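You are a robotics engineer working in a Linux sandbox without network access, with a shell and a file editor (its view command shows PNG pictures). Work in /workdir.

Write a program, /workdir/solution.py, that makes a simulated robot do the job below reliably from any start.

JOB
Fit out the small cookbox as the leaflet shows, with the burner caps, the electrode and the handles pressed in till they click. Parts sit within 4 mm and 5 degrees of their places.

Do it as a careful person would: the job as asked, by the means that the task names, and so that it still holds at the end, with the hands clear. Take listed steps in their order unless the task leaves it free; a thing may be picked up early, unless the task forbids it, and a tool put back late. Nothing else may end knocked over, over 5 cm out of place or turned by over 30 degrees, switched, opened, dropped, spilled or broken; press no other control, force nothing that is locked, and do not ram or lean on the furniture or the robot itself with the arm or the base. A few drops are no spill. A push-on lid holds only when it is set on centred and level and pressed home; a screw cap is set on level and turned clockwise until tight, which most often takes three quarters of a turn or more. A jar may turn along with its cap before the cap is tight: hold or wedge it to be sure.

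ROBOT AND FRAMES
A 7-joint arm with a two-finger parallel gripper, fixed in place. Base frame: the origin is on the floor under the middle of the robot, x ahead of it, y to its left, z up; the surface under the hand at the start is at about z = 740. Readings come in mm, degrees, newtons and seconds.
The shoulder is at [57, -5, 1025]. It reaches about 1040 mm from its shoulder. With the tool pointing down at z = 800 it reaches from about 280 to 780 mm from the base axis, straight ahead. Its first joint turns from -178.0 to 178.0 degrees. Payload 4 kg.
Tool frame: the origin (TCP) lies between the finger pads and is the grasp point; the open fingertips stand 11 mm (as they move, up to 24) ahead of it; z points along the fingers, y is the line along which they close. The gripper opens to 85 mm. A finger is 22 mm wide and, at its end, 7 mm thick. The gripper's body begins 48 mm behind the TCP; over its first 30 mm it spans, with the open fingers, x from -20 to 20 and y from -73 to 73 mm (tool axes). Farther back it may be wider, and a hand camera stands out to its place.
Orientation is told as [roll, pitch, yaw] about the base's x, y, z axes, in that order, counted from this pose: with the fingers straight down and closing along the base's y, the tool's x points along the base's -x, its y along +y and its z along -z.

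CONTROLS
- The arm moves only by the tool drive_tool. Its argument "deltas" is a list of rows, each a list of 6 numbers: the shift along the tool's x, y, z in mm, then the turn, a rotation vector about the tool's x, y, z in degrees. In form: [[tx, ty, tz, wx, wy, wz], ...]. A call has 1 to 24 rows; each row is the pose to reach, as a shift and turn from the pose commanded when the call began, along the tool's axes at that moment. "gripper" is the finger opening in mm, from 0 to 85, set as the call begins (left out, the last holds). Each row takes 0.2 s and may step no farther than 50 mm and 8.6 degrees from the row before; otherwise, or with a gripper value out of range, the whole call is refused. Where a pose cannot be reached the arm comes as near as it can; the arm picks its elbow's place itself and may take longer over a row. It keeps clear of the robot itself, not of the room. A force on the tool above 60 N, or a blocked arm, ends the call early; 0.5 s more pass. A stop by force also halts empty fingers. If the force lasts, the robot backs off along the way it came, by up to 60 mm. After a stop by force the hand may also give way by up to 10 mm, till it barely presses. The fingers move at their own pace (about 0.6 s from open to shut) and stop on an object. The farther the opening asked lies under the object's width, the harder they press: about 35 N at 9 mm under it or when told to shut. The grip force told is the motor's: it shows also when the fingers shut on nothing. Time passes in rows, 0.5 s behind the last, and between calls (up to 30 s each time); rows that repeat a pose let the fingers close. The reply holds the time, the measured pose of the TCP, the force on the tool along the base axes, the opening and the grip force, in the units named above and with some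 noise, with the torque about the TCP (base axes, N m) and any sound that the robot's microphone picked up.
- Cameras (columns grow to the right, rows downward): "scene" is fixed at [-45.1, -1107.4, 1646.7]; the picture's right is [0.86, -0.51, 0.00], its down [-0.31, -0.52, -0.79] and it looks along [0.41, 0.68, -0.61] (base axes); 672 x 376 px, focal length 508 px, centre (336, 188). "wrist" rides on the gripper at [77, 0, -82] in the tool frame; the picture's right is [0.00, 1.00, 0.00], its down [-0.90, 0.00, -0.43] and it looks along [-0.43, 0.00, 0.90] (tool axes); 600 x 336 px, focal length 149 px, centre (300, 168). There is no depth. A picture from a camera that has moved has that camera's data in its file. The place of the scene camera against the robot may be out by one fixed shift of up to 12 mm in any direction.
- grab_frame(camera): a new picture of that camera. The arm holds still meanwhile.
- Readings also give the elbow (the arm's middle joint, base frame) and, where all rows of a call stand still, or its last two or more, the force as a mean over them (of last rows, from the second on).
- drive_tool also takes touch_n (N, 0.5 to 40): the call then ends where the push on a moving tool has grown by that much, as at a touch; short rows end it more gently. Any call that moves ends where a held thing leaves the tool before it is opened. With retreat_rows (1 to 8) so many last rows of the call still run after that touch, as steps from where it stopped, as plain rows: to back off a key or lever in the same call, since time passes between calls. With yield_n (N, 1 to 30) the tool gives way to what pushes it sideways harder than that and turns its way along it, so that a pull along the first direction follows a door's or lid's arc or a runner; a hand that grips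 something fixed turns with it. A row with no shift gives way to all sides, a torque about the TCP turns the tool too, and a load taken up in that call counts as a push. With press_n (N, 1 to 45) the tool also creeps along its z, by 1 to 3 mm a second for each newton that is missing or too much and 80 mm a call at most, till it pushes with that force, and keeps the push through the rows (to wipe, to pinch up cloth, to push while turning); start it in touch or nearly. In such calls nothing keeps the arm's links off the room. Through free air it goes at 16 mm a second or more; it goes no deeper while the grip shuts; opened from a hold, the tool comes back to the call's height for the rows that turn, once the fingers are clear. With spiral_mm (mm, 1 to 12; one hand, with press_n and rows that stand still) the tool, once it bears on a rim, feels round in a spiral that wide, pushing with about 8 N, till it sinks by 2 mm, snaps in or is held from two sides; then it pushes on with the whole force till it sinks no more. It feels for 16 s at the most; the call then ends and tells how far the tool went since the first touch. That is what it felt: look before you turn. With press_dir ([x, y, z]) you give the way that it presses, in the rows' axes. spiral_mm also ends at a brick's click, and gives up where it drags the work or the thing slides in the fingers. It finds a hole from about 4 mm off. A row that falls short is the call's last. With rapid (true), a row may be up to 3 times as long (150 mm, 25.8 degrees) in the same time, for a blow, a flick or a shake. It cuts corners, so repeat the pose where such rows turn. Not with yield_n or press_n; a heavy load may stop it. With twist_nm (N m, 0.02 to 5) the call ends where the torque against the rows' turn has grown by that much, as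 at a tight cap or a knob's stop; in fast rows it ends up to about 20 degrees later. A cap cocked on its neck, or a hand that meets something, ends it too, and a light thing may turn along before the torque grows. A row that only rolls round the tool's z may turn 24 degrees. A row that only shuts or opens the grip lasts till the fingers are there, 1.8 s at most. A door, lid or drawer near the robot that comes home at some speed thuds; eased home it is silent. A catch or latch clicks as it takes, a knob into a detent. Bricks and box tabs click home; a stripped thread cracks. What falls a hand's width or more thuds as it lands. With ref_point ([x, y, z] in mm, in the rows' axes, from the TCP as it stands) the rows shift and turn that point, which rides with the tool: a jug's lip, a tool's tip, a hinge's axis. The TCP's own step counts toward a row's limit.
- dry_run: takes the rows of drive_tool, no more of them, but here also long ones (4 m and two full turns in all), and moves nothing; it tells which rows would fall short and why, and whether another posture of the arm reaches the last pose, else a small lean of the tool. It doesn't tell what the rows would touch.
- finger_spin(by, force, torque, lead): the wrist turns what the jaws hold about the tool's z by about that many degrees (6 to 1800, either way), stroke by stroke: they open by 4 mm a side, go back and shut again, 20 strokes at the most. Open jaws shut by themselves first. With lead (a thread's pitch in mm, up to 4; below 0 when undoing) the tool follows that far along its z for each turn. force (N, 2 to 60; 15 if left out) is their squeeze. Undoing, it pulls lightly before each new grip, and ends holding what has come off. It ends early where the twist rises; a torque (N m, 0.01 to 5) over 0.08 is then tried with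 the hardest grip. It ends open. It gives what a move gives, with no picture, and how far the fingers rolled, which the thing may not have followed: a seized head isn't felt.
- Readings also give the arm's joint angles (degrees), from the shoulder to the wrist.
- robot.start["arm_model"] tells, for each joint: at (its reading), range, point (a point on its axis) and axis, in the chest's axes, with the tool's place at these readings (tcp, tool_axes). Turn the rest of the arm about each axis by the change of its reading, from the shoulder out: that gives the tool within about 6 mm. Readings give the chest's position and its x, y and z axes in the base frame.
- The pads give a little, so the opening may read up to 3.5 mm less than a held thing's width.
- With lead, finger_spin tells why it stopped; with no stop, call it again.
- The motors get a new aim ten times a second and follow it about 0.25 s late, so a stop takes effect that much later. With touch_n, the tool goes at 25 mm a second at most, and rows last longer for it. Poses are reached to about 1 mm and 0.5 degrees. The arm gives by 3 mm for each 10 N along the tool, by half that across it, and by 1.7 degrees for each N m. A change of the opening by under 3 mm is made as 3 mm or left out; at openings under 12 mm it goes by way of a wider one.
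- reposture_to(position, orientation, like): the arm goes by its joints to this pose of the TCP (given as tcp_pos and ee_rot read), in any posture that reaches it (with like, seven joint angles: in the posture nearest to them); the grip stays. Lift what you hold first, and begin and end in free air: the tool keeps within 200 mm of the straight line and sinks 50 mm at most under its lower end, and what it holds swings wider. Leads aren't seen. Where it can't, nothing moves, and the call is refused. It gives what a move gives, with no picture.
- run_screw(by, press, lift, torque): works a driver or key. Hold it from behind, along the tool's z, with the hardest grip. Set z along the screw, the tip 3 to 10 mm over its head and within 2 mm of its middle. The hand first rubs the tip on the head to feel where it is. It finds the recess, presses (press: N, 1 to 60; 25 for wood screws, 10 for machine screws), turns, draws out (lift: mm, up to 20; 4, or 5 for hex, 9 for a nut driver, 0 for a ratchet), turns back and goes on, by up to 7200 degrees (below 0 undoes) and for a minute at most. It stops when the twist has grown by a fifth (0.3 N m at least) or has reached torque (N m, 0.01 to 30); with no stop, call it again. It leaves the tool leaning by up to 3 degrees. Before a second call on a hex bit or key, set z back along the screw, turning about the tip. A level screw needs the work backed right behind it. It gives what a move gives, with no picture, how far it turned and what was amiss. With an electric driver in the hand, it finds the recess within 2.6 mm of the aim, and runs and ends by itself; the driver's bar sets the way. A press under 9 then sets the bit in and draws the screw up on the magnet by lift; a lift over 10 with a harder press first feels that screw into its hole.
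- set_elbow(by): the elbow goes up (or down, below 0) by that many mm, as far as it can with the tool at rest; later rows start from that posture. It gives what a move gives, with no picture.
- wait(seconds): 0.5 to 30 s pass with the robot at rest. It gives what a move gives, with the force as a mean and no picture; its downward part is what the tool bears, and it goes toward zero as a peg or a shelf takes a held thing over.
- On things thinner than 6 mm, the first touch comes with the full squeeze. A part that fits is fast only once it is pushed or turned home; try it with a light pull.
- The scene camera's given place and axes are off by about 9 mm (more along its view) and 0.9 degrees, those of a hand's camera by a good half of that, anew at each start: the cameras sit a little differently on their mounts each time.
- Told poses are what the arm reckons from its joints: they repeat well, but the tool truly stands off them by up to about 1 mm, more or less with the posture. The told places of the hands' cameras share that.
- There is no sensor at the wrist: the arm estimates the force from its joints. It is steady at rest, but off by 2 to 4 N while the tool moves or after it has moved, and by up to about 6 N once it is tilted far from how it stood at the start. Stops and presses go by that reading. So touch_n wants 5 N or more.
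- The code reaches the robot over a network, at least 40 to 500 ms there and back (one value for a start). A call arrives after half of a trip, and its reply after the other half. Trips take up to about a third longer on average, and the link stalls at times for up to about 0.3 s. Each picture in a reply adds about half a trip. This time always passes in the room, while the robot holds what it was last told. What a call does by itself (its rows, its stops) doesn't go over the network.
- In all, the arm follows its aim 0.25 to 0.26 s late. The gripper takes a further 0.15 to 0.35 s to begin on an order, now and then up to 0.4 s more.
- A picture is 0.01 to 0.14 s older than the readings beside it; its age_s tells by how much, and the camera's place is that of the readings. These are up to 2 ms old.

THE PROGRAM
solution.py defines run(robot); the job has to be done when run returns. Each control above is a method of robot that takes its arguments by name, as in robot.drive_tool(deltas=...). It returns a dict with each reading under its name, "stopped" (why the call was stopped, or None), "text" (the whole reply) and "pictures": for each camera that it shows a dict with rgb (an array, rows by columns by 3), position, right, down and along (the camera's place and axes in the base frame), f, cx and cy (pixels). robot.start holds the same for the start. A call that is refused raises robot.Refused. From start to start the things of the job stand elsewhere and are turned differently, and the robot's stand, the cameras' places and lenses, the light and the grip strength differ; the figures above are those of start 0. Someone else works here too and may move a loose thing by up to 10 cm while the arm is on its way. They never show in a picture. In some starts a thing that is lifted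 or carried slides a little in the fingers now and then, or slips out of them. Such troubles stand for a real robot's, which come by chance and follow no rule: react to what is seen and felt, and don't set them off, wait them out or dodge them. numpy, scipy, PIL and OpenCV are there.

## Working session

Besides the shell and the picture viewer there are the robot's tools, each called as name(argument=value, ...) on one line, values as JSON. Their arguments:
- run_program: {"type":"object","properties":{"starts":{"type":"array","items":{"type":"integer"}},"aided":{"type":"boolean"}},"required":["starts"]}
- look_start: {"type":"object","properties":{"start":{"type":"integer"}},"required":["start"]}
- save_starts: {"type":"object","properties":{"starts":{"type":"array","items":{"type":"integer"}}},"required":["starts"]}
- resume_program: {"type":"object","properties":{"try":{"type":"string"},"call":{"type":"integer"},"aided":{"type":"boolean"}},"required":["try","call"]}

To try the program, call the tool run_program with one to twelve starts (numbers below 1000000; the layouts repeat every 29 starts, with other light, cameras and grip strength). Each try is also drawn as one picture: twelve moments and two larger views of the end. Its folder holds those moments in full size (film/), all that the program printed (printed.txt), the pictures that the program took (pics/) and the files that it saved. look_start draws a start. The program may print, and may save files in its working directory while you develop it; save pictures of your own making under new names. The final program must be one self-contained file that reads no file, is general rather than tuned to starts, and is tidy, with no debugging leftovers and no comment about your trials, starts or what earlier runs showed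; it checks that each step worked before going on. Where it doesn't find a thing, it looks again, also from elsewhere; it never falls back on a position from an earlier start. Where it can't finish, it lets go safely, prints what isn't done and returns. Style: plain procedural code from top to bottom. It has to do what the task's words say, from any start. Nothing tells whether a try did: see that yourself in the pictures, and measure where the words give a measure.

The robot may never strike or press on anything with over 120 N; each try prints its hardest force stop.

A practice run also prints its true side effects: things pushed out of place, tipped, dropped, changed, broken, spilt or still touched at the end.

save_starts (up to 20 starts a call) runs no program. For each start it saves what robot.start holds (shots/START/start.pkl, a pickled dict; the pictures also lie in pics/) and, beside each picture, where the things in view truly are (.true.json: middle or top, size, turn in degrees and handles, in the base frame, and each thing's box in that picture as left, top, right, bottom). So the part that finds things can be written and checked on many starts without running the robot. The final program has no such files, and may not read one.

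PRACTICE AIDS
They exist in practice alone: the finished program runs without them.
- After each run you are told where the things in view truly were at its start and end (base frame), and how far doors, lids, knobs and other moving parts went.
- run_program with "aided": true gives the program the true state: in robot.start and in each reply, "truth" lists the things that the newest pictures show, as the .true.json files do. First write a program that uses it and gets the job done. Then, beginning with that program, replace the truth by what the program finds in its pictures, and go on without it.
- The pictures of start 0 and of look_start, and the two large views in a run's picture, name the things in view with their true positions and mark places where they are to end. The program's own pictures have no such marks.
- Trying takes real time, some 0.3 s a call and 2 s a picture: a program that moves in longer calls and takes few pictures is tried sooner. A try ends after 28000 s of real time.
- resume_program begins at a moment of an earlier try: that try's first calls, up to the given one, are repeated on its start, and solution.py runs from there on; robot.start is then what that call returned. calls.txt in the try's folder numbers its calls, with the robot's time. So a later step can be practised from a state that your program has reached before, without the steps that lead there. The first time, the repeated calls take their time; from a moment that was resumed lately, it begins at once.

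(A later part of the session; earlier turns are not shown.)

```bash
cd /workdir && cat mk.sh && wc -l src/*.py && python story.py 023 | head -150
```

```text
cd /workdir; cat src/*.py > solution.py; [ "$1" = final ] || sed "s/@INJECT@/'$1'.split()/" dev.py >> solution.py; python -m pyflakes solution.py 2>/dev/null | head; python -c "import ast;ast.parse(open('solution.py').read())" && wc -l solution.py
  195 src/a_core.py
  173 src/b_shapes.py
  185 src/c_vision.py
   16 src/d_find.py
  407 src/e_parts.py
  348 src/f_plan.py
  196 src/g_look.py
  302 src/h_act.py
 1822 total
== 023_start88 L1 835 c515 p165  END cpu 137
  298 tub NONE SLIDE SEAT
  425 ten SEAT hit4
  521 ten SEAT hit4
  715 han LAY90 SEAT
== 023_start92 L5 1027 c620 p196  END cpu 172
  401 ele SEAT hit6 hit6
  469 ten SEAT hit8
  526 ten SEAT hit4
  585 gra SLIDE SEAT hit6 conf- SEAT
  722 han SLIDE SEAT conf- SEAT
  859 han LAY90 ih3 LAY90 ih3 LAY0 ih3 SEAT
== 023_start99 L12 1074 c622 p206  END cpu 185
  319 tub LAY0 SEAT
  600 gra SEAT drop hu(130,0.1 e133/130) SEAT
  832 han LAY90 LAY90 ih9 REACH REACH hit19 lay- aside LAY90 LAY0 SEAT
== 023_start100 L13 1022 c591 p199  END cpu 201
  510 ten SEAT drop hu(104,0.1 e117/104) SEAT
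  616 ten SLIDE gone slide- SLIDE SEAT
  883 han LAY90 LAY0 SEAT
== 023_start101 L14 806 c492 p162  END cpu 130
  522 ten SEAT hit3 hit6
== 023_start102 L15 835 c475 p161  END cpu 152
  332 tub NONE SEAT
  634 gra SEAT pick- SEAT
== 023_start104 L17 776 c492 p163  END cpu 142
  310 tub LAY0 SEAT
== 023_start105 L18 890 c556 p184  END cpu 139
  306 tub SEAT drop hu(0,0.0 e243/-90) LAY90 LAY0 SEAT
== 023_start106 L19 981 c520 p172  END cpu 152
  818 han LAY90 LAY0 SEAT
== 023_start107 L20 896 c522 p174  END cpu 157
  214 cap SEAT gone pick- SEAT
  812 han LAY0 SEAT
== 023_start108 L21 860 c473 p157  END cpu 137
== 023_start109 L22 940 c491 p164  END cpu 154
  305 cap SEAT ih246
```

```bash
cd /workdir && cat src/a_core.py src/b_shapes.py src/c_vision.py
```

```text
"""Fits out the small cookbox: burners, caps, tube, electrode, tents, grates and handles.

Poses are 4x4 matrices in the base frame; lengths are in mm and angles in degrees.
"""
from functools import cache
from itertools import product
from types import SimpleNamespace

import cv2
import numpy as np
from numpy.linalg import inv, norm
from scipy.ndimage import map_coordinates
from scipy.spatial import ConvexHull
from scipy.spatial.transform import Rotation

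S = SimpleNamespace()                       # all that is known about the robot and the table

DOWN = np.diag([-1.0, 1.0, -1.0, 1.0])      # fingers straight down, closing along y
UPPER_ARM, FOREARM, HAND = 420.8, 314.4, 309.5
CONTRAST = np.array([[0.33, 1.5, 0], [0.34, -1.5, -1.5], [0.33, 0, 1.5]])      # rgb to light, red, blue
CELL = 2
PLAN = np.moveaxis(np.mgrid[-420:420:CELL, -680:680:CELL, :1][..., 0], 0, -1)    # map cells around the cookbox
POSE_NOISE = np.diag(np.square([0.35, 0.35, 0.35, 0.2, 0.2, 0.2]))


# ---------------------------------------------------------------- poses

def shift(x=0.0, y=0.0, z=0.0):
    pose = np.eye(4)
    pose[:3, 3] = x, y, z
    return pose


def turn(x=0.0, y=0.0, z=0.0):
    """The rotation by this rotation vector."""
    pose = np.eye(4)
    pose[:3, :3] = cv2.Rodrigues(np.radians([x, y, z], dtype=float))[0]
    return pose


def rotvec(pose):
    return Rotation.from_matrix(pose[..., :3, :3]).as_rotvec(degrees=True)


def apply(pose, points):
    """Points carried by one pose or by a stack of poses."""
    points = np.asarray(points, float)
    place = pose[..., :3, 3] if points.ndim == 1 else pose[..., None, :3, 3]
    return points @ np.swapaxes(pose[..., :3, :3], -1, -2) + place


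def nudged(pose, step):
    """The pose shifted by step[:3] and turned in place by step[3:], in the outer axes."""
    result = turn(*step[3:]) @ pose
    result[:3, 3] = pose[:3, 3] + step[:3]
    return result


def between(start, end):
    """The step that nudges one pose into the other."""
    return np.r_[end[:3, 3] - start[:3, 3], rotvec(end @ inv(start))]


def around(pose, axes=np.eye(4), **ranges):
    """A stack of poses near this one: x, y, z shift along the axes, roll, pitch, yaw turn about them.

    Each range is (extent either way, step).
    """
    values = [np.arange(-extent, extent + step / 2, step)
              for extent, step in (ranges.get(name, (0, 1)) for name in ("x", "y", "z", "roll", "pitch", "yaw"))]
    shifts, turns = (np.array(list(product(*three))) @ axes[:3, :3].T for three in (values[:3], values[3:]))
    poses = np.repeat([turn(*angles) @ pose for angles in turns], len(shifts), axis=0)
    poses[:, :3, 3] = pose[:3, 3] + np.tile(shifts, (len(turns), 1))
    return poses


def wrapped(angle):
    return (angle + 180) % 360 - 180


def unit(vectors):
    return vectors / np.maximum(norm(vectors, axis=-1, keepdims=True), 1e-9)


def lean_and_yaw(pose):
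    """Splits a rotation into a yaw followed by a lean about a level axis."""
    axis = np.cross([0, 0, 1], pose[:3, 2])
    lean = unit(axis) * np.degrees(np.arctan2(norm(axis), pose[2, 2]))
    level = turn(*-lean) @ pose
    return lean, np.degrees(np.arctan2(level[1, 0], level[0, 0]))


# ---------------------------------------------------------------- the arm

def bearing(points):
    """Direction and level distance from the shoulder."""
    d = np.asarray(points)[..., :2] - S.shoulder[:2]
    return np.degrees(np.arctan2(d[..., 1], d[..., 0])), norm(d, axis=-1)


def posture(poses):
    """For tool poses, with the elbow up: the wrist's distance, its bend, how much of that is downward, and its roll."""
    along = poses[:, :3, 2]
    wrist = poses[:, :3, 3] - HAND * along - S.shoulder
    span = norm(wrist, axis=1)
    fold = (span ** 2 + FOREARM ** 2 - UPPER_ARM ** 2) / (2 * span * FOREARM)
    slope = np.arcsin(wrist[:, 2] / span) - np.arccos(np.clip(fold, -1, 1))
    outward = unit(wrist * [1, 1, 0])
    forearm = outward * np.cos(slope)[:, None] + np.outer(np.sin(slope), [0, 0, 1])
    bend = np.degrees(np.arccos(np.clip((forearm * along).sum(1), -1, 1)))
    side = np.cross([0, 0, 1], outward)
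    hinge = np.cross(forearm, along)
    crook = (hinge * side).sum(1)
    hinge = hinge + 0.5 * side
    roll = np.degrees(np.arctan2((hinge * poses[:, :3, 0]).sum(1), -(hinge * poses[:, :3, 1]).sum(1)))
    return span, bend, crook, roll


def arm_cost(poses):
    """How awkward tool poses are; infinite where they are out of reach."""
    span, bend, crook, roll = posture(poses)
    cost = (roll / 160) ** 2 + np.maximum(abs(roll) - 150, 0) / 4 + np.maximum(bend - 103, 0) / 4
    cost += np.maximum(span - 705, 0) / 10 + np.maximum(275 - span, 0) / 12 + 6 * np.maximum(0.35 - crook, 0)
    return np.where((span > 251) & (span < 727) & (bend < 113) & (crook > 0.1), cost, np.inf)


def read(reply, aim=None):
    """Takes in a reply and updates the estimate of the pose that the arm is commanded to."""
    S.reply = reply
    S.tool = shift(*reply["tcp_pos"])
    S.tool[:3, :3] = Rotation.from_euler("xyz", reply["ee_rot"], degrees=True).as_matrix()
    S.tool = S.tool @ DOWN
    S.gap = reply["finger_gap"]
    S.heard += " ".join(line for line in reply["text"].splitlines() if line.startswith("heard"))
    miss = np.zeros(6) if aim is None else between(aim, S.tool)
    if aim is None or reply["stopped"] or norm(miss[:3]) > 6 or norm(miss[3:]) > 3:
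        S.aim, S.doubt = S.tool, POSE_NOISE
        return False
    lever = np.eye(6)
    lever[:3, 3:] = np.radians(np.cross(np.eye(3), aim[:3, 3] - S.aim[:3, 3]).T)
    doubt = lever @ S.doubt @ lever.T + 0.01 * POSE_NOISE
    gain = doubt @ inv(doubt + POSE_NOISE * (1 + (norm(reply["ft_force"]) / 6) ** 4))
    S.aim, S.doubt = nudged(aim, gain @ miss), doubt - gain @ doubt
    return True


def rows_for(poses):
    steps = [inv(S.aim) @ pose for pose in poses]
    return [np.r_[step[:3, 3], rotvec(step)].tolist() for step in steps]


def drive(poses, **options):
    """Runs through the poses, one per row unless they lie too far apart. True if the arm got to the last of them."""
    poses = [pose for start, end in zip([S.aim, *poses], poses) for pose in line(start, end)]
    for first in range(0, len(poses), 24):
        part = poses[first:first + 24]
        if not read(S.robot.drive_tool(deltas=rows_for(part), **options), part[-1]):
            return False
    return True


def line(start, end, step=40.0):
    change = between(start, end)
    count = int(max(norm(change[:3]) / step, norm(change[3:]) / 7)) + 1
    return [nudged(start, change * (k + 1) / count) for k in range(count)]


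def move(goal, step=40.0, **options):
    return drive(line(S.aim, goal, step), **options)


def set_gap(gap):
    drive([S.aim] * 2, gripper=float(np.clip(gap, 0, 85)))


def swing(start, goal):
    """Poses from start to goal that turn the hand the way round that its last joint allows."""
    (lean0, yaw0), (lean1, yaw1) = lean_and_yaw(start @ DOWN), lean_and_yaw(goal @ DOWN)
    middle0, middle1 = (bearing(apply(pose, [0, 0, -HAND]))[0] - 180 for pose in (start, goal))
    roll = S.reply["joint angles"][6]
    yaw0 = middle0 + roll + wrapped(yaw0 - middle0 - roll)
    yaw1 = middle1 + wrapped(yaw1 - middle1)
    way = goal[:3, 3] - start[:3, 3]
    count = int(max(norm(way) / 38, np.hypot(yaw1 - yaw0, norm(lean1 - lean0)) / 6.8)) + 1
    nearest = min(260, bearing(start[:3, 3])[1], bearing(goal[:3, 3])[1])
    poses = []
    for part in np.arange(1, count + 1) / count:
        place = start[:3, 3] + part * way
        out = place[:2] - S.shoulder[:2]
        place[:2] += unit(out) * max(0, nearest - norm(out))
        lean, yaw = lean0 + part * (lean1 - lean0), yaw0 + part * (yaw1 - yaw0)
        poses.append(shift(*place) @ turn(*lean) @ turn(z=yaw) @ DOWN)
    return poses


# ---------------------------------------------------------------- shapes, as unions of convex solids

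def block(x0, x1, y0, y1, z0, z1):
    return np.array(list(product((x0, x1), (y0, y1), (z0, z1))), float)


def ring(x, y, radius, z, sides=20):
    angles = np.arange(sides) * 2 * np.pi / sides
    return np.c_[x + radius * np.cos(angles), y + radius * np.sin(angles), np.full(sides, z)]


def oblong(x0, x1, y0, y1, z):
    return np.array([[x0, y0, z], [x1, y0, z], [x1, y1, z], [x0, y1, z]], float)


def post(x, y, radius, z0, z1):
    return np.r_[ring(x, y, radius, z0), ring(x, y, radius, z1)]


def rod(y, z, radius, x0, x1):
    return post(y, z, radius, x0, x1)[:, [2, 0, 1]]


def rounded(corners, radius):
    ball = np.concatenate([ring(0, 0, np.cos(a), np.sin(a), 12) for a in np.radians(range(-90, 91, 30))])
    core = corners - radius * np.sign(corners - corners.mean(0))
    return np.unique((core[:, None] + radius * ball).reshape(-1, 3).round(6), axis=0)


def make_shape(solids, marks=(), spacing=2.5):
    """Face planes, edge samples and skin samples of solids; marks are outlines on upward faces."""
    planes, edges, skin = [], [], []
    for corners in solids:
        hull = ConvexHull(corners)
        normals = hull.equations[:, :3]
        planes.append(np.unique(hull.equations.round(5), axis=0))
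        for i, triangle in enumerate(corners[hull.simplices]):
            n = int(np.ptp(triangle, axis=0).max() / spacing) + 1
            a, b = np.triu_indices(n + 1)
            skin.append(np.c_[a, b - a, n - b] @ triangle / n)
            edges += [(*np.delete(triangle, k, 0), normals[i], normals[j])
                      for k, j in enumerate(hull.neighbors[i]) if j > i and normals[i] @ normals[j] < 0.9999]
    for mark in marks:
        edges += [(a, b, (0, 0, 1), (0, 0, 0.5)) for a, b in zip(mark, np.roll(mark, 1, 0))]
    samples = []
    for a, b, left, right in edges:
        n = max(1, int(norm(b - a) / spacing))
        samples += [(a + (b - a) * (k + 0.5) / n, (b - a) / n, left, right) for k in range(n)]
    points, along, left, right = np.array(samples).swapaxes(0, 1)
    corners = np.concatenate(solids)
    skin = np.concatenate([corners, points, *skin])
    skin = skin[np.unique((skin / spacing / 1.5).round(), axis=0, return_index=True)[1]]
    return SimpleNamespace(solids=solids, planes=planes, corners=corners, skin=skin, points=points, along=along,
                           left=left, right=right, sharp=(left * right).sum(1) < 0.8,
                           radius=norm(corners, axis=1).max())


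def box_shape():
    """The cookbox: origin on the table under its middle, x to its back, y to its left."""
    solids = [block(-108.7, 108.7, -139.7, 139.7, 12.2, 14.6), post(-42.1, 0, 9.7, 14, 26.2)]
    marks = [ring(-42.1, 0, 3.8, 26.2)]
    for s in (1, -1):
        solids += [block(s * 104.3, s * 108.7, -139.7, 139.7, 12.2, 90.2),      # walls
                   block(-108.7, 108.7, s * 135.3, s * 139.7, 12.2, 90.2),
                   rod(s * 106.5, 90.2, 2.05, -139.7, 139.7)[:, [1, 0, 2]],      # rim
                   rod(s * 137.4, 90.2, 2.05, -108.7, 108.7),
                   block(-36, 36, s * 139.7, s * 166.1, 67.8, 77.4),            # handle bracket
                   block(s * 87.7, s * 104.3, -135.3, 135.3, 48.5, 53),       # tent ledge
                   block(-104.3, 104.3, s * 128.2, s * 135.3, 75.6, 81),      # grate ledges
                   block(s * 99.7, s * 104.3, -135.3, 135.3, 75.6, 81),
                   block(57.3, 80.2, s * 60.5, s * 83.7, 14, 35.1),             # post and peg
                   post(68.5, s * 72, 2.2, 35, 48.5),
                   block(-75.9, -68.3, s * 59, s * 85, 14, 25.2),               # beds of cradle and fork
                   block(12.5, 27.3, s * 33.2, s * 38.8, 14, 29.7)]
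        marks.append(oblong(-25.2, 25.2, s * 152, s * 158.4, 77.4))
        for t in (1, -1):
            solids += [block(-75.9, -68.3, s * 72 + t * 13.1, s * 72 + t * 17.7, 14, 41.6),
                       block(19.9 + t * 7.4, 19.9 + t * 11.7, s * 33.2, s * 38.8, 14, 39)]
            solids += [block(s * 89.4, s * 104.3, t * y - 1.5, t * y + 1.5, 52, 60.7) for y in (25.2, 46.8, 97.3)]
    return make_shape(solids, marks, 4)


@cache
def hand_shape(gap):
    """The gripper with its linkage, camera and wrist, in the tool frame."""
    half, tip = gap / 2, fingertip(gap)
    crank = np.arcsin(37 / 57.5) - np.arcsin((half - 5.7) / 57.5)
    inner, outer = (half + 7.5, tip - 44.5), (half + 25.5, tip - 51)
    knuckle = (30.6 + 31.5 * np.cos(crank) + 3.8 * np.sin(crank), -83.5 + 31.5 * np.sin(crank) - 3.8 * np.cos(crank))
    links = (([inner, (half + 6, tip - 22)], 5.5, 8), ([inner, outer], 5.5, 13.5),
             ([inner, (13.2, -77.5)], 6, 19.5), ([outer, knuckle, (30.6, -83.5)], 6.5, 13.5))
    finger = [block(-11, 11, half, half + 7.5, tip - 38, tip)]
    finger += [np.concatenate([rod(y, z, radius, -width, width) for y, z in joints]) for joints, radius, width in links]
    body = [np.r_[oblong(-22, 22, -14, 14, -56), post(0, 0, 39, -66, -150)],
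            post(0, 0, 48, -150, -350), block(40, 98, -22, 22, -73, -135)]
    return make_shape(finger + [solid * [1, -1, 1] for solid in finger] + body, spacing=4)


def pads_shape(gap):
    """The finger pads as the camera sees them, with their rounded tips and the brackets behind them."""
    half, tip = gap / 2, fingertip(gap)
    ends = [post(x, tip - 4.5, 4.5, half, half + 6.5)[:, [0, 2, 1]] for x in (-6.5, 6.5)]
    finger = [np.concatenate([*ends, oblong(-11, 11, half, half + 6.5, tip - 37)]),
              np.r_[oblong(-8, 8, half + 6, half + 8, tip - 11), block(-8, 8, half + 6, half + 12.5, tip - 19, tip - 44)]]
    return make_shape(finger + [solid * [1, -1, 1] for solid in finger], spacing=1.5)


def fingertip(gap):
    """How far the fingertips stand ahead of the TCP."""
    return np.sqrt(57.5 ** 2 - (gap / 2 - 5.7) ** 2) - 33


def crossing(planes, origins, ways):
    """Where lines enter and leave a convex solid; they miss it where entry lies beyond exit."""
    rate = ways @ planes[:, :3].T
    at = -(origins @ planes[:, :3].T + planes[:, 3] + 0.05) / np.where(abs(rate) < 1e-9, 1e-9, rate)
    return np.where(rate < -1e-9, at, -1e9).max(-1), np.where(rate < -1e-9, 1e9, at).min(-1)


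SHAPES = {
    "box": box_shape(),
    "burner": make_shape(
        [np.r_[rod(0, 0, 11.4, -81, -57), rod(0, 0, 9, -83, -52.2)], np.r_[rod(0, 0, 8.3, -52.5, 46), rod(0, 0, 3.7, 56, 56)],
         block(52, 82.2, -11, 11, -1, 1.8)], [ring(70.8, 0, 3.5, 1.8)]),
    "cap": make_shape([np.r_[post(0, 0, 7.75, -8.6, 7.5), ring(0, 0, 6.9, 9)]]),
    "tube": make_shape([block(-58, 58, -5.6, 5.6, -6.7, 6.8)]),
    "electrode": make_shape(
        [np.r_[post(0, 0, 6.9, -10.5, 9.6), ring(0, 0, 5.1, 12.9)], post(0, 0, 3.6, -19.7, -10), post(0, 0, 1, 12, 20)]),
    "tent": make_shape(
        [np.array([(x, s * y, z) for x in (-96.8, 96.8) for y, z in ((0, 12.3), (0, 10.5), (21.8, -2.8), (21.8, -4.6))])
         for s in (1, -1)] + [block(-96.8, 96.8, s * 20.3, s * 21.8, -12.1, -2.8) for s in (1, -1)]),
    "grate": make_shape(
        [block(s * 97.7, s * 102.2, -66.3, 66.3, -4.6, 4.1) for s in (1, -1)]
        + [block(-97.7, 97.7, y - 2.3, y + 2.3, -4.6, 4.1) for y in 25.6 * np.arange(-2.5, 3)], spacing=4),
    "handle": make_shape([rounded(block(-44.7, 44.7, -9.8, 9.8, -5.6, 16.6), 4.8), block(-25, 25, -1.6, 1.6, -16.7, -5)]),
    "handle rack": make_shape(
        [block(-158, 158, -22.3, 22.3, 0, 17.2)], [oblong(x - 26, x + 26, -2.9, 2.9, 17.2) for x in (-81.7, 77.5)], 4),
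    "burner rack": make_shape(
        [block(-63, 63, -45.5, 45.5, 0, 4.2)] + [block(x - 5, x + 5, -45.5, 45.5, 4, 10) for x in (-47, 37)]
        + [block(x - 5, x + 5, *y, 4, 20.5) for x in (-47, 37) for y in ((-45.5, -36.5), (-17.3, 17.3), (36.5, 45.5))]),
}


SHELL = make_shape([block(-110, 110, -141, 141, 5, 92), block(-36, 36, -167, 167, 67, 78)], spacing=50)
ON_SIDE = shift(z=10) @ turn(x=90)

# For each kind: how many there are, their colour and the height at which it shows best, how far off
# their height may be, the fit that is beyond doubt, and the ways in which they come to rest.
KINDS = {kind: SimpleNamespace(count=count, colour=colour, height=height, rise=rise, sure=sure, rests=rests)
         for kind, count, colour, height, rise, sure, rests in (
    ("grate", 2, "black", 6, 0.02, 0.36, [shift(z=5)]),
    ("tent", 3, "glossy", 6, 0.02, 0.44, [shift(z=12.4), shift(z=10) @ turn(x=145), shift(z=10) @ turn(x=-145)]),
    ("burner", 2, "steel", 15, 4.5, 0.33, [shift(z=10.5) @ turn(z=yaw) @ turn(y=0.8) for yaw in (0, 180)]),
    ("handle", 2, "black", 15, 4.5, 0.48, [shift(z=17), ON_SIDE, turn(z=180) @ ON_SIDE, shift(z=17) @ turn(x=180)]),
    ("handle rack", 1, "wood", 15, 0.02, 0.3, [turn(z=yaw) for yaw in (0, 180)]),
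    ("burner rack", 1, "wood", 6, 0.02, 0.27, [turn(z=yaw) for yaw in range(0, 360, 90)]),
    ("tube", 1, "copper", 6, 4.5, 0.35, [shift(z=7)]),
    ("cap", 2, "brass", 6, 4.5, 0.35,
     [shift(z=8.75)] + [shift(z=-2) @ turn(z=yaw) @ ON_SIDE for yaw in range(0, 180, 45)]),
    ("electrode", 1, "white", 30, 4.5, 0.24,
     [shift(z=20)] + [shift(z=-3) @ turn(z=yaw) @ ON_SIDE for yaw in range(0, 360, 45)]))}

# The steps of the leaflet: each kind's places in the cookbox, and the turn after which a part is the same again.
LEAFLET = {"burner": ([shift(-2.2, y, 37.8) for y in (72, -72)], 360),
           "cap": ([shift(68.5, y, 48) for y in (72, -72)], 30),
           "tube": ([shift(19.9, 0, 37.8) @ turn(z=90)], 180),
           "electrode": ([shift(-42.1, 0, 37)], 30),
           "tent": ([shift(0, y, 66) for y in (0, 72, -72)], 180),
           "grate": ([shift(0, y, 86.9) for y in (67.5, -67.5)], 180),
           "handle": ([shift(0, y, 83) for y in (155.2, -155.2)], 180)}
CLICKING = {"cap": 3, "electrode": 3, "handle": 4}      # parts that click, and how far over their seats the press begins


# ---------------------------------------------------------------- pictures

def make_thing(kind, pose):
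    return SimpleNamespace(kind=kind, shape=SHAPES[kind], pose=pose, seat=None, score=0)


def without(things, left_out):
    return [thing for thing in things if not any(thing is other for other in left_out)]


def best_of(things):
    return max(things, key=lambda thing: thing.score)


def make_view(picture):
    told = shift(*picture["position"])
    told[:3, :3] = Rotation.from_matrix(np.c_[picture["right"], picture["down"], picture["along"]]).as_matrix()
    return SimpleNamespace(told=told, tool=S.tool, gap=S.gap, focal=picture["f"], clear=None,
                           middle=np.array([picture["cx"], picture["cy"]]) - 0.5,
                           rgb=cv2.GaussianBlur(picture["rgb"].astype(np.float32), (0, 0), 0.6))


def photo():
    view = make_view(S.robot.grab_frame(camera="wrist")["pictures"]["wrist"])
    mask_hand(view)
    return view


def project(view, points):
    """Pixel places of points; those behind the camera land far outside the picture."""
    seen = apply(inv(view.told @ S.mount), points)
    depth = seen[..., 2:]
    return np.where(depth > 5, view.focal * seen[..., :2] / np.maximum(depth, 5) + view.middle, -999)


def sample(image, pixels, method=cv2.INTER_LINEAR):
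    """Values of an image at pixel places."""
    count = pixels.size // 2
    values = cv2.remap(image, np.resize(pixels.astype(np.float32), (count // 256 + 1, 256, 2)), None, method)
    return values.reshape(-1, *image.shape[2:])[:count].reshape(pixels.shape[:-1] + image.shape[2:])


def paint(image, pixels, value, margin=0):
    """Fills the convex hull of some pixel places, widened by a margin."""
    outline = cv2.convexHull(pixels.round().astype(np.int32))
    cv2.fillConvexPoly(image, outline, value)
    cv2.polylines(image, [outline], True, value, max(1, 2 * margin))


def mask_hand(view, margin=2):
    """Notes which pixels of a view the gripper leaves clear."""
    view.clear = np.zeros(view.rgb.shape[:2], np.uint8)
    view.clear[3:-3, 3:-3] = 1
    for solid in hand_shape(round(view.gap)).solids[:-2]:
        pixels = project(view, apply(view.tool, np.maximum(solid, [-99, -99, -72])))
        paint(view.clear, pixels[pixels[:, 1] > 0], 0, margin)


def in_sight(view, points, others):
    """Which points lie in the picture and are hidden neither by the gripper nor by other things."""
    seen = sample(view.clear, project(view, points), cv2.INTER_NEAREST) > 0
    for other in others:
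        local = apply(inv(other.pose), points[seen])
        ways = unit((inv(other.pose) @ view.told @ S.mount)[:3, 3] - local)
        near = np.flatnonzero(norm(np.cross(local, ways), axis=1) < other.shape.radius)
        free = np.ones(len(local), bool)
        for planes in other.shape.planes:
            enter, leave = crossing(planes, local[near], ways[near])
            hit = np.maximum(enter, 0.3) < leave
            free[near[hit]], near = False, near[~hit]
        seen[seen] = free
    return seen


# ---------------------------------------------------------------- fitting shapes to edges

def shown_edges(thing, view, others, outline):
    """Indices of the edge samples that a view shows; with outline, only those against the background."""
    shape = thing.shape
    ways = unit((inv(thing.pose) @ view.told @ S.mount)[:3, 3] - shape.points)
    left, right = (ways * shape.left).sum(1) > 0, (ways * shape.right).sum(1) > 0
    index = np.flatnonzero((left != right) | (left & right & shape.sharp & (not outline)))
    for planes in shape.planes if outline else ():
        enter, leave = crossing(planes, shape.points[index], ways[index])
        index = index[enter > leave]
    return index[in_sight(view, apply(thing.pose, shape.points[index]), [thing, *others])]


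def match_edges(thing, view, index, reach):
    """Looks across each edge sample for the picture's edge, up to reach pixels away.

    Gives the points, the pixels by which they move per mm, the offsets found and their weights.
    """
    points = apply(thing.pose, thing.shape.points[index])
    pixels = project(view, points)
    rates = project(view, points[:, None] + 0.01 * np.eye(3)) * 100 - 100 * pixels[:, None]
    along = np.einsum("ni,nij->nj", thing.shape.along[index] @ thing.pose[:3, :3].T, rates)
    length, along = norm(along, axis=1), unit(along)
    across = along[:, ::-1] * [1, -1]
    steps = np.arange(-reach - 1, reach + 1.01, 0.5)
    lines = pixels[:, None] + steps[:, None] * across[:, None]
    strips = [sample(view.rgb, lines + side * along[:, None], cv2.INTER_CUBIC) / S.table_colour @ CONTRAST
              for side in (-0.7, 0.7)]
    profile = (strips[0] + strips[1]) / 2
    slope = norm(profile[:, 2:] - profile[:, :-2], axis=2)
    before, here, after = slope[:, :-2], slope[:, 1:-1], slope[:, 2:]
    askew = norm(strips[0] - strips[1], axis=2)[:, 2:-2]
    light = np.maximum(profile[:, 2:-2, 0], 0) + 0.15
    strength = (here > before) * (here >= after) * (here - 0.5 * askew) / light
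    best = np.arange(len(index)), (strength * light ** 0.6 * np.exp(-1.1 * (steps[2:-2] / reach) ** 2)).argmax(1)
    fine = 0.25 * (before - after)[best] / np.minimum((before - 2 * here + after)[best], -1e-6)
    return SimpleNamespace(points=points, rates=np.einsum("nij,nj->ni", rates, across), length=np.minimum(length, 4) / 2,
                           offsets=steps[2:-2][best[1]] + np.clip(fine, -0.25, 0.25),
                           weights=np.clip((strength[best] - 0.025) / 0.12, 0, 1))


def fit(thing, views, spread, reaches=(3, 2, 1.5), others=(), axes=np.eye(4), trust=0):
    """Moves a thing till its edges match the views, and returns the share of them that is borne out.

    spread tells how far it may be off, as shifts along and turns about the given axes.
    With trust, the camera mount is corrected too, and the views count that much toward it.
    """
    prior = np.diag(1 / np.square([*spread, *[1e-4] * 6]))
    if trust:
        prior[6:, 6:] = S.mount_certainty / trust
    moved = np.zeros(12)
    for reach in reaches:
        rows, matches = [], []
        for view in views:
            index = shown_edges(thing, view, others, reach > 3)
            if len(index):
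                match, lens = match_edges(thing, view, index, reach), view.told @ S.mount
                swings = [np.radians(np.cross(match.points - pose[:3, 3], match.rates)) for pose in (thing.pose, lens)]
                rows.append(np.c_[match.rates @ axes[:3, :3], swings[0] @ axes[:3, :3],
                                  -match.rates @ lens[:3, :3], -swings[1] @ lens[:3, :3]])
                matches.append((match.offsets, match.weights, match.length))
        if not rows:
            return 0.0
        rows, (offsets, weights, length) = np.concatenate(rows), np.concatenate(matches, axis=1)
        step = np.zeros(12)
        for scale in reach * np.array([1, 0.6, 0.4, 0.3, 0.25, 0.25, 0.25]):
            weighted = rows.T * weights * length / (1 + ((offsets - rows @ step) / scale) ** 2)
            step = np.linalg.solve(weighted @ rows + prior, weighted @ offsets - prior @ moved)
        moved += step
        thing.pose = nudged(thing.pose, (step[:6].reshape(2, 3) @ axes[:3, :3].T).ravel())
        S.mount = S.mount @ nudged(np.eye(4), step[6:] * bool(trust))
    if trust:
        S.mount_certainty = trust * inv(inv(weighted @ rows + prior)[6:, 6:])
    return np.average(weights * np.exp(-((offsets - rows @ step) / 0.9) ** 2), weights=length)


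def edge_merit(thing, views, poses, others=(), outline=True, reach=1.5):
    """For poses near a thing's own, how much contrast the views show across its edges, up to reach pixels away."""
    merit = np.zeros(len(poses))
    for view in views:
        index = shown_edges(thing, view, others, outline)
        stride = len(index) // (150 if outline else 400) + 1
        if len(index):
            points, along = thing.shape.points[index[::stride]], thing.shape.along[index[::stride]]
            pixels = project(view, apply(poses, points))
            across = unit(project(view, apply(poses, points + along)) - pixels)[..., ::-1] * [reach, -reach]
            left, right = (sample(view.rgb, pixels + side) / S.table_colour @ CONTRAST for side in (across, -across))
            contrast = norm(left - right, axis=2) / (left[..., 0] + right[..., 0] + 0.3)
            merit += (np.tanh(4 * contrast) * sample(view.clear, pixels, cv2.INTER_NEAREST)).sum(1)
    return merit


def scan(thing, views, poses, others=(), outline=True):
    """Puts a thing at whichever of these nearby poses lays its edges best on those of the views."""
    merit = edge_merit(thing, views, poses, others, outline)
    thing.pose = poses[merit.argmax()] if merit.any() else thing.pose


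def breed(thing, poses, merit, spreads, count):
    """Moves a thing to a pose of high merit, by scattering the best poses so far by each spread in turn."""
    levers = norm(thing.shape.corners[:, [[1, 2], [0, 2], [0, 1]]], axis=2).max(0)
    for spread in spreads:
        steps = np.tile(np.eye(4), (count, 1, 1))
        steps[:, :3, :3] = Rotation.from_rotvec(S.random.normal(0, spread, (count, 3)) / (levers + 8)).as_matrix()
        steps[:, :3, 3] = S.random.normal(0, spread, (count, 3)) * S.random.choice([0.2, 0.6, 1.5], (count, 3))
        poses = np.r_[poses, np.resize(poses, steps.shape) @ steps]
        poses = poses[np.argsort(-merit(poses))[:count // 20]]
        thing.pose = poses[0]
```

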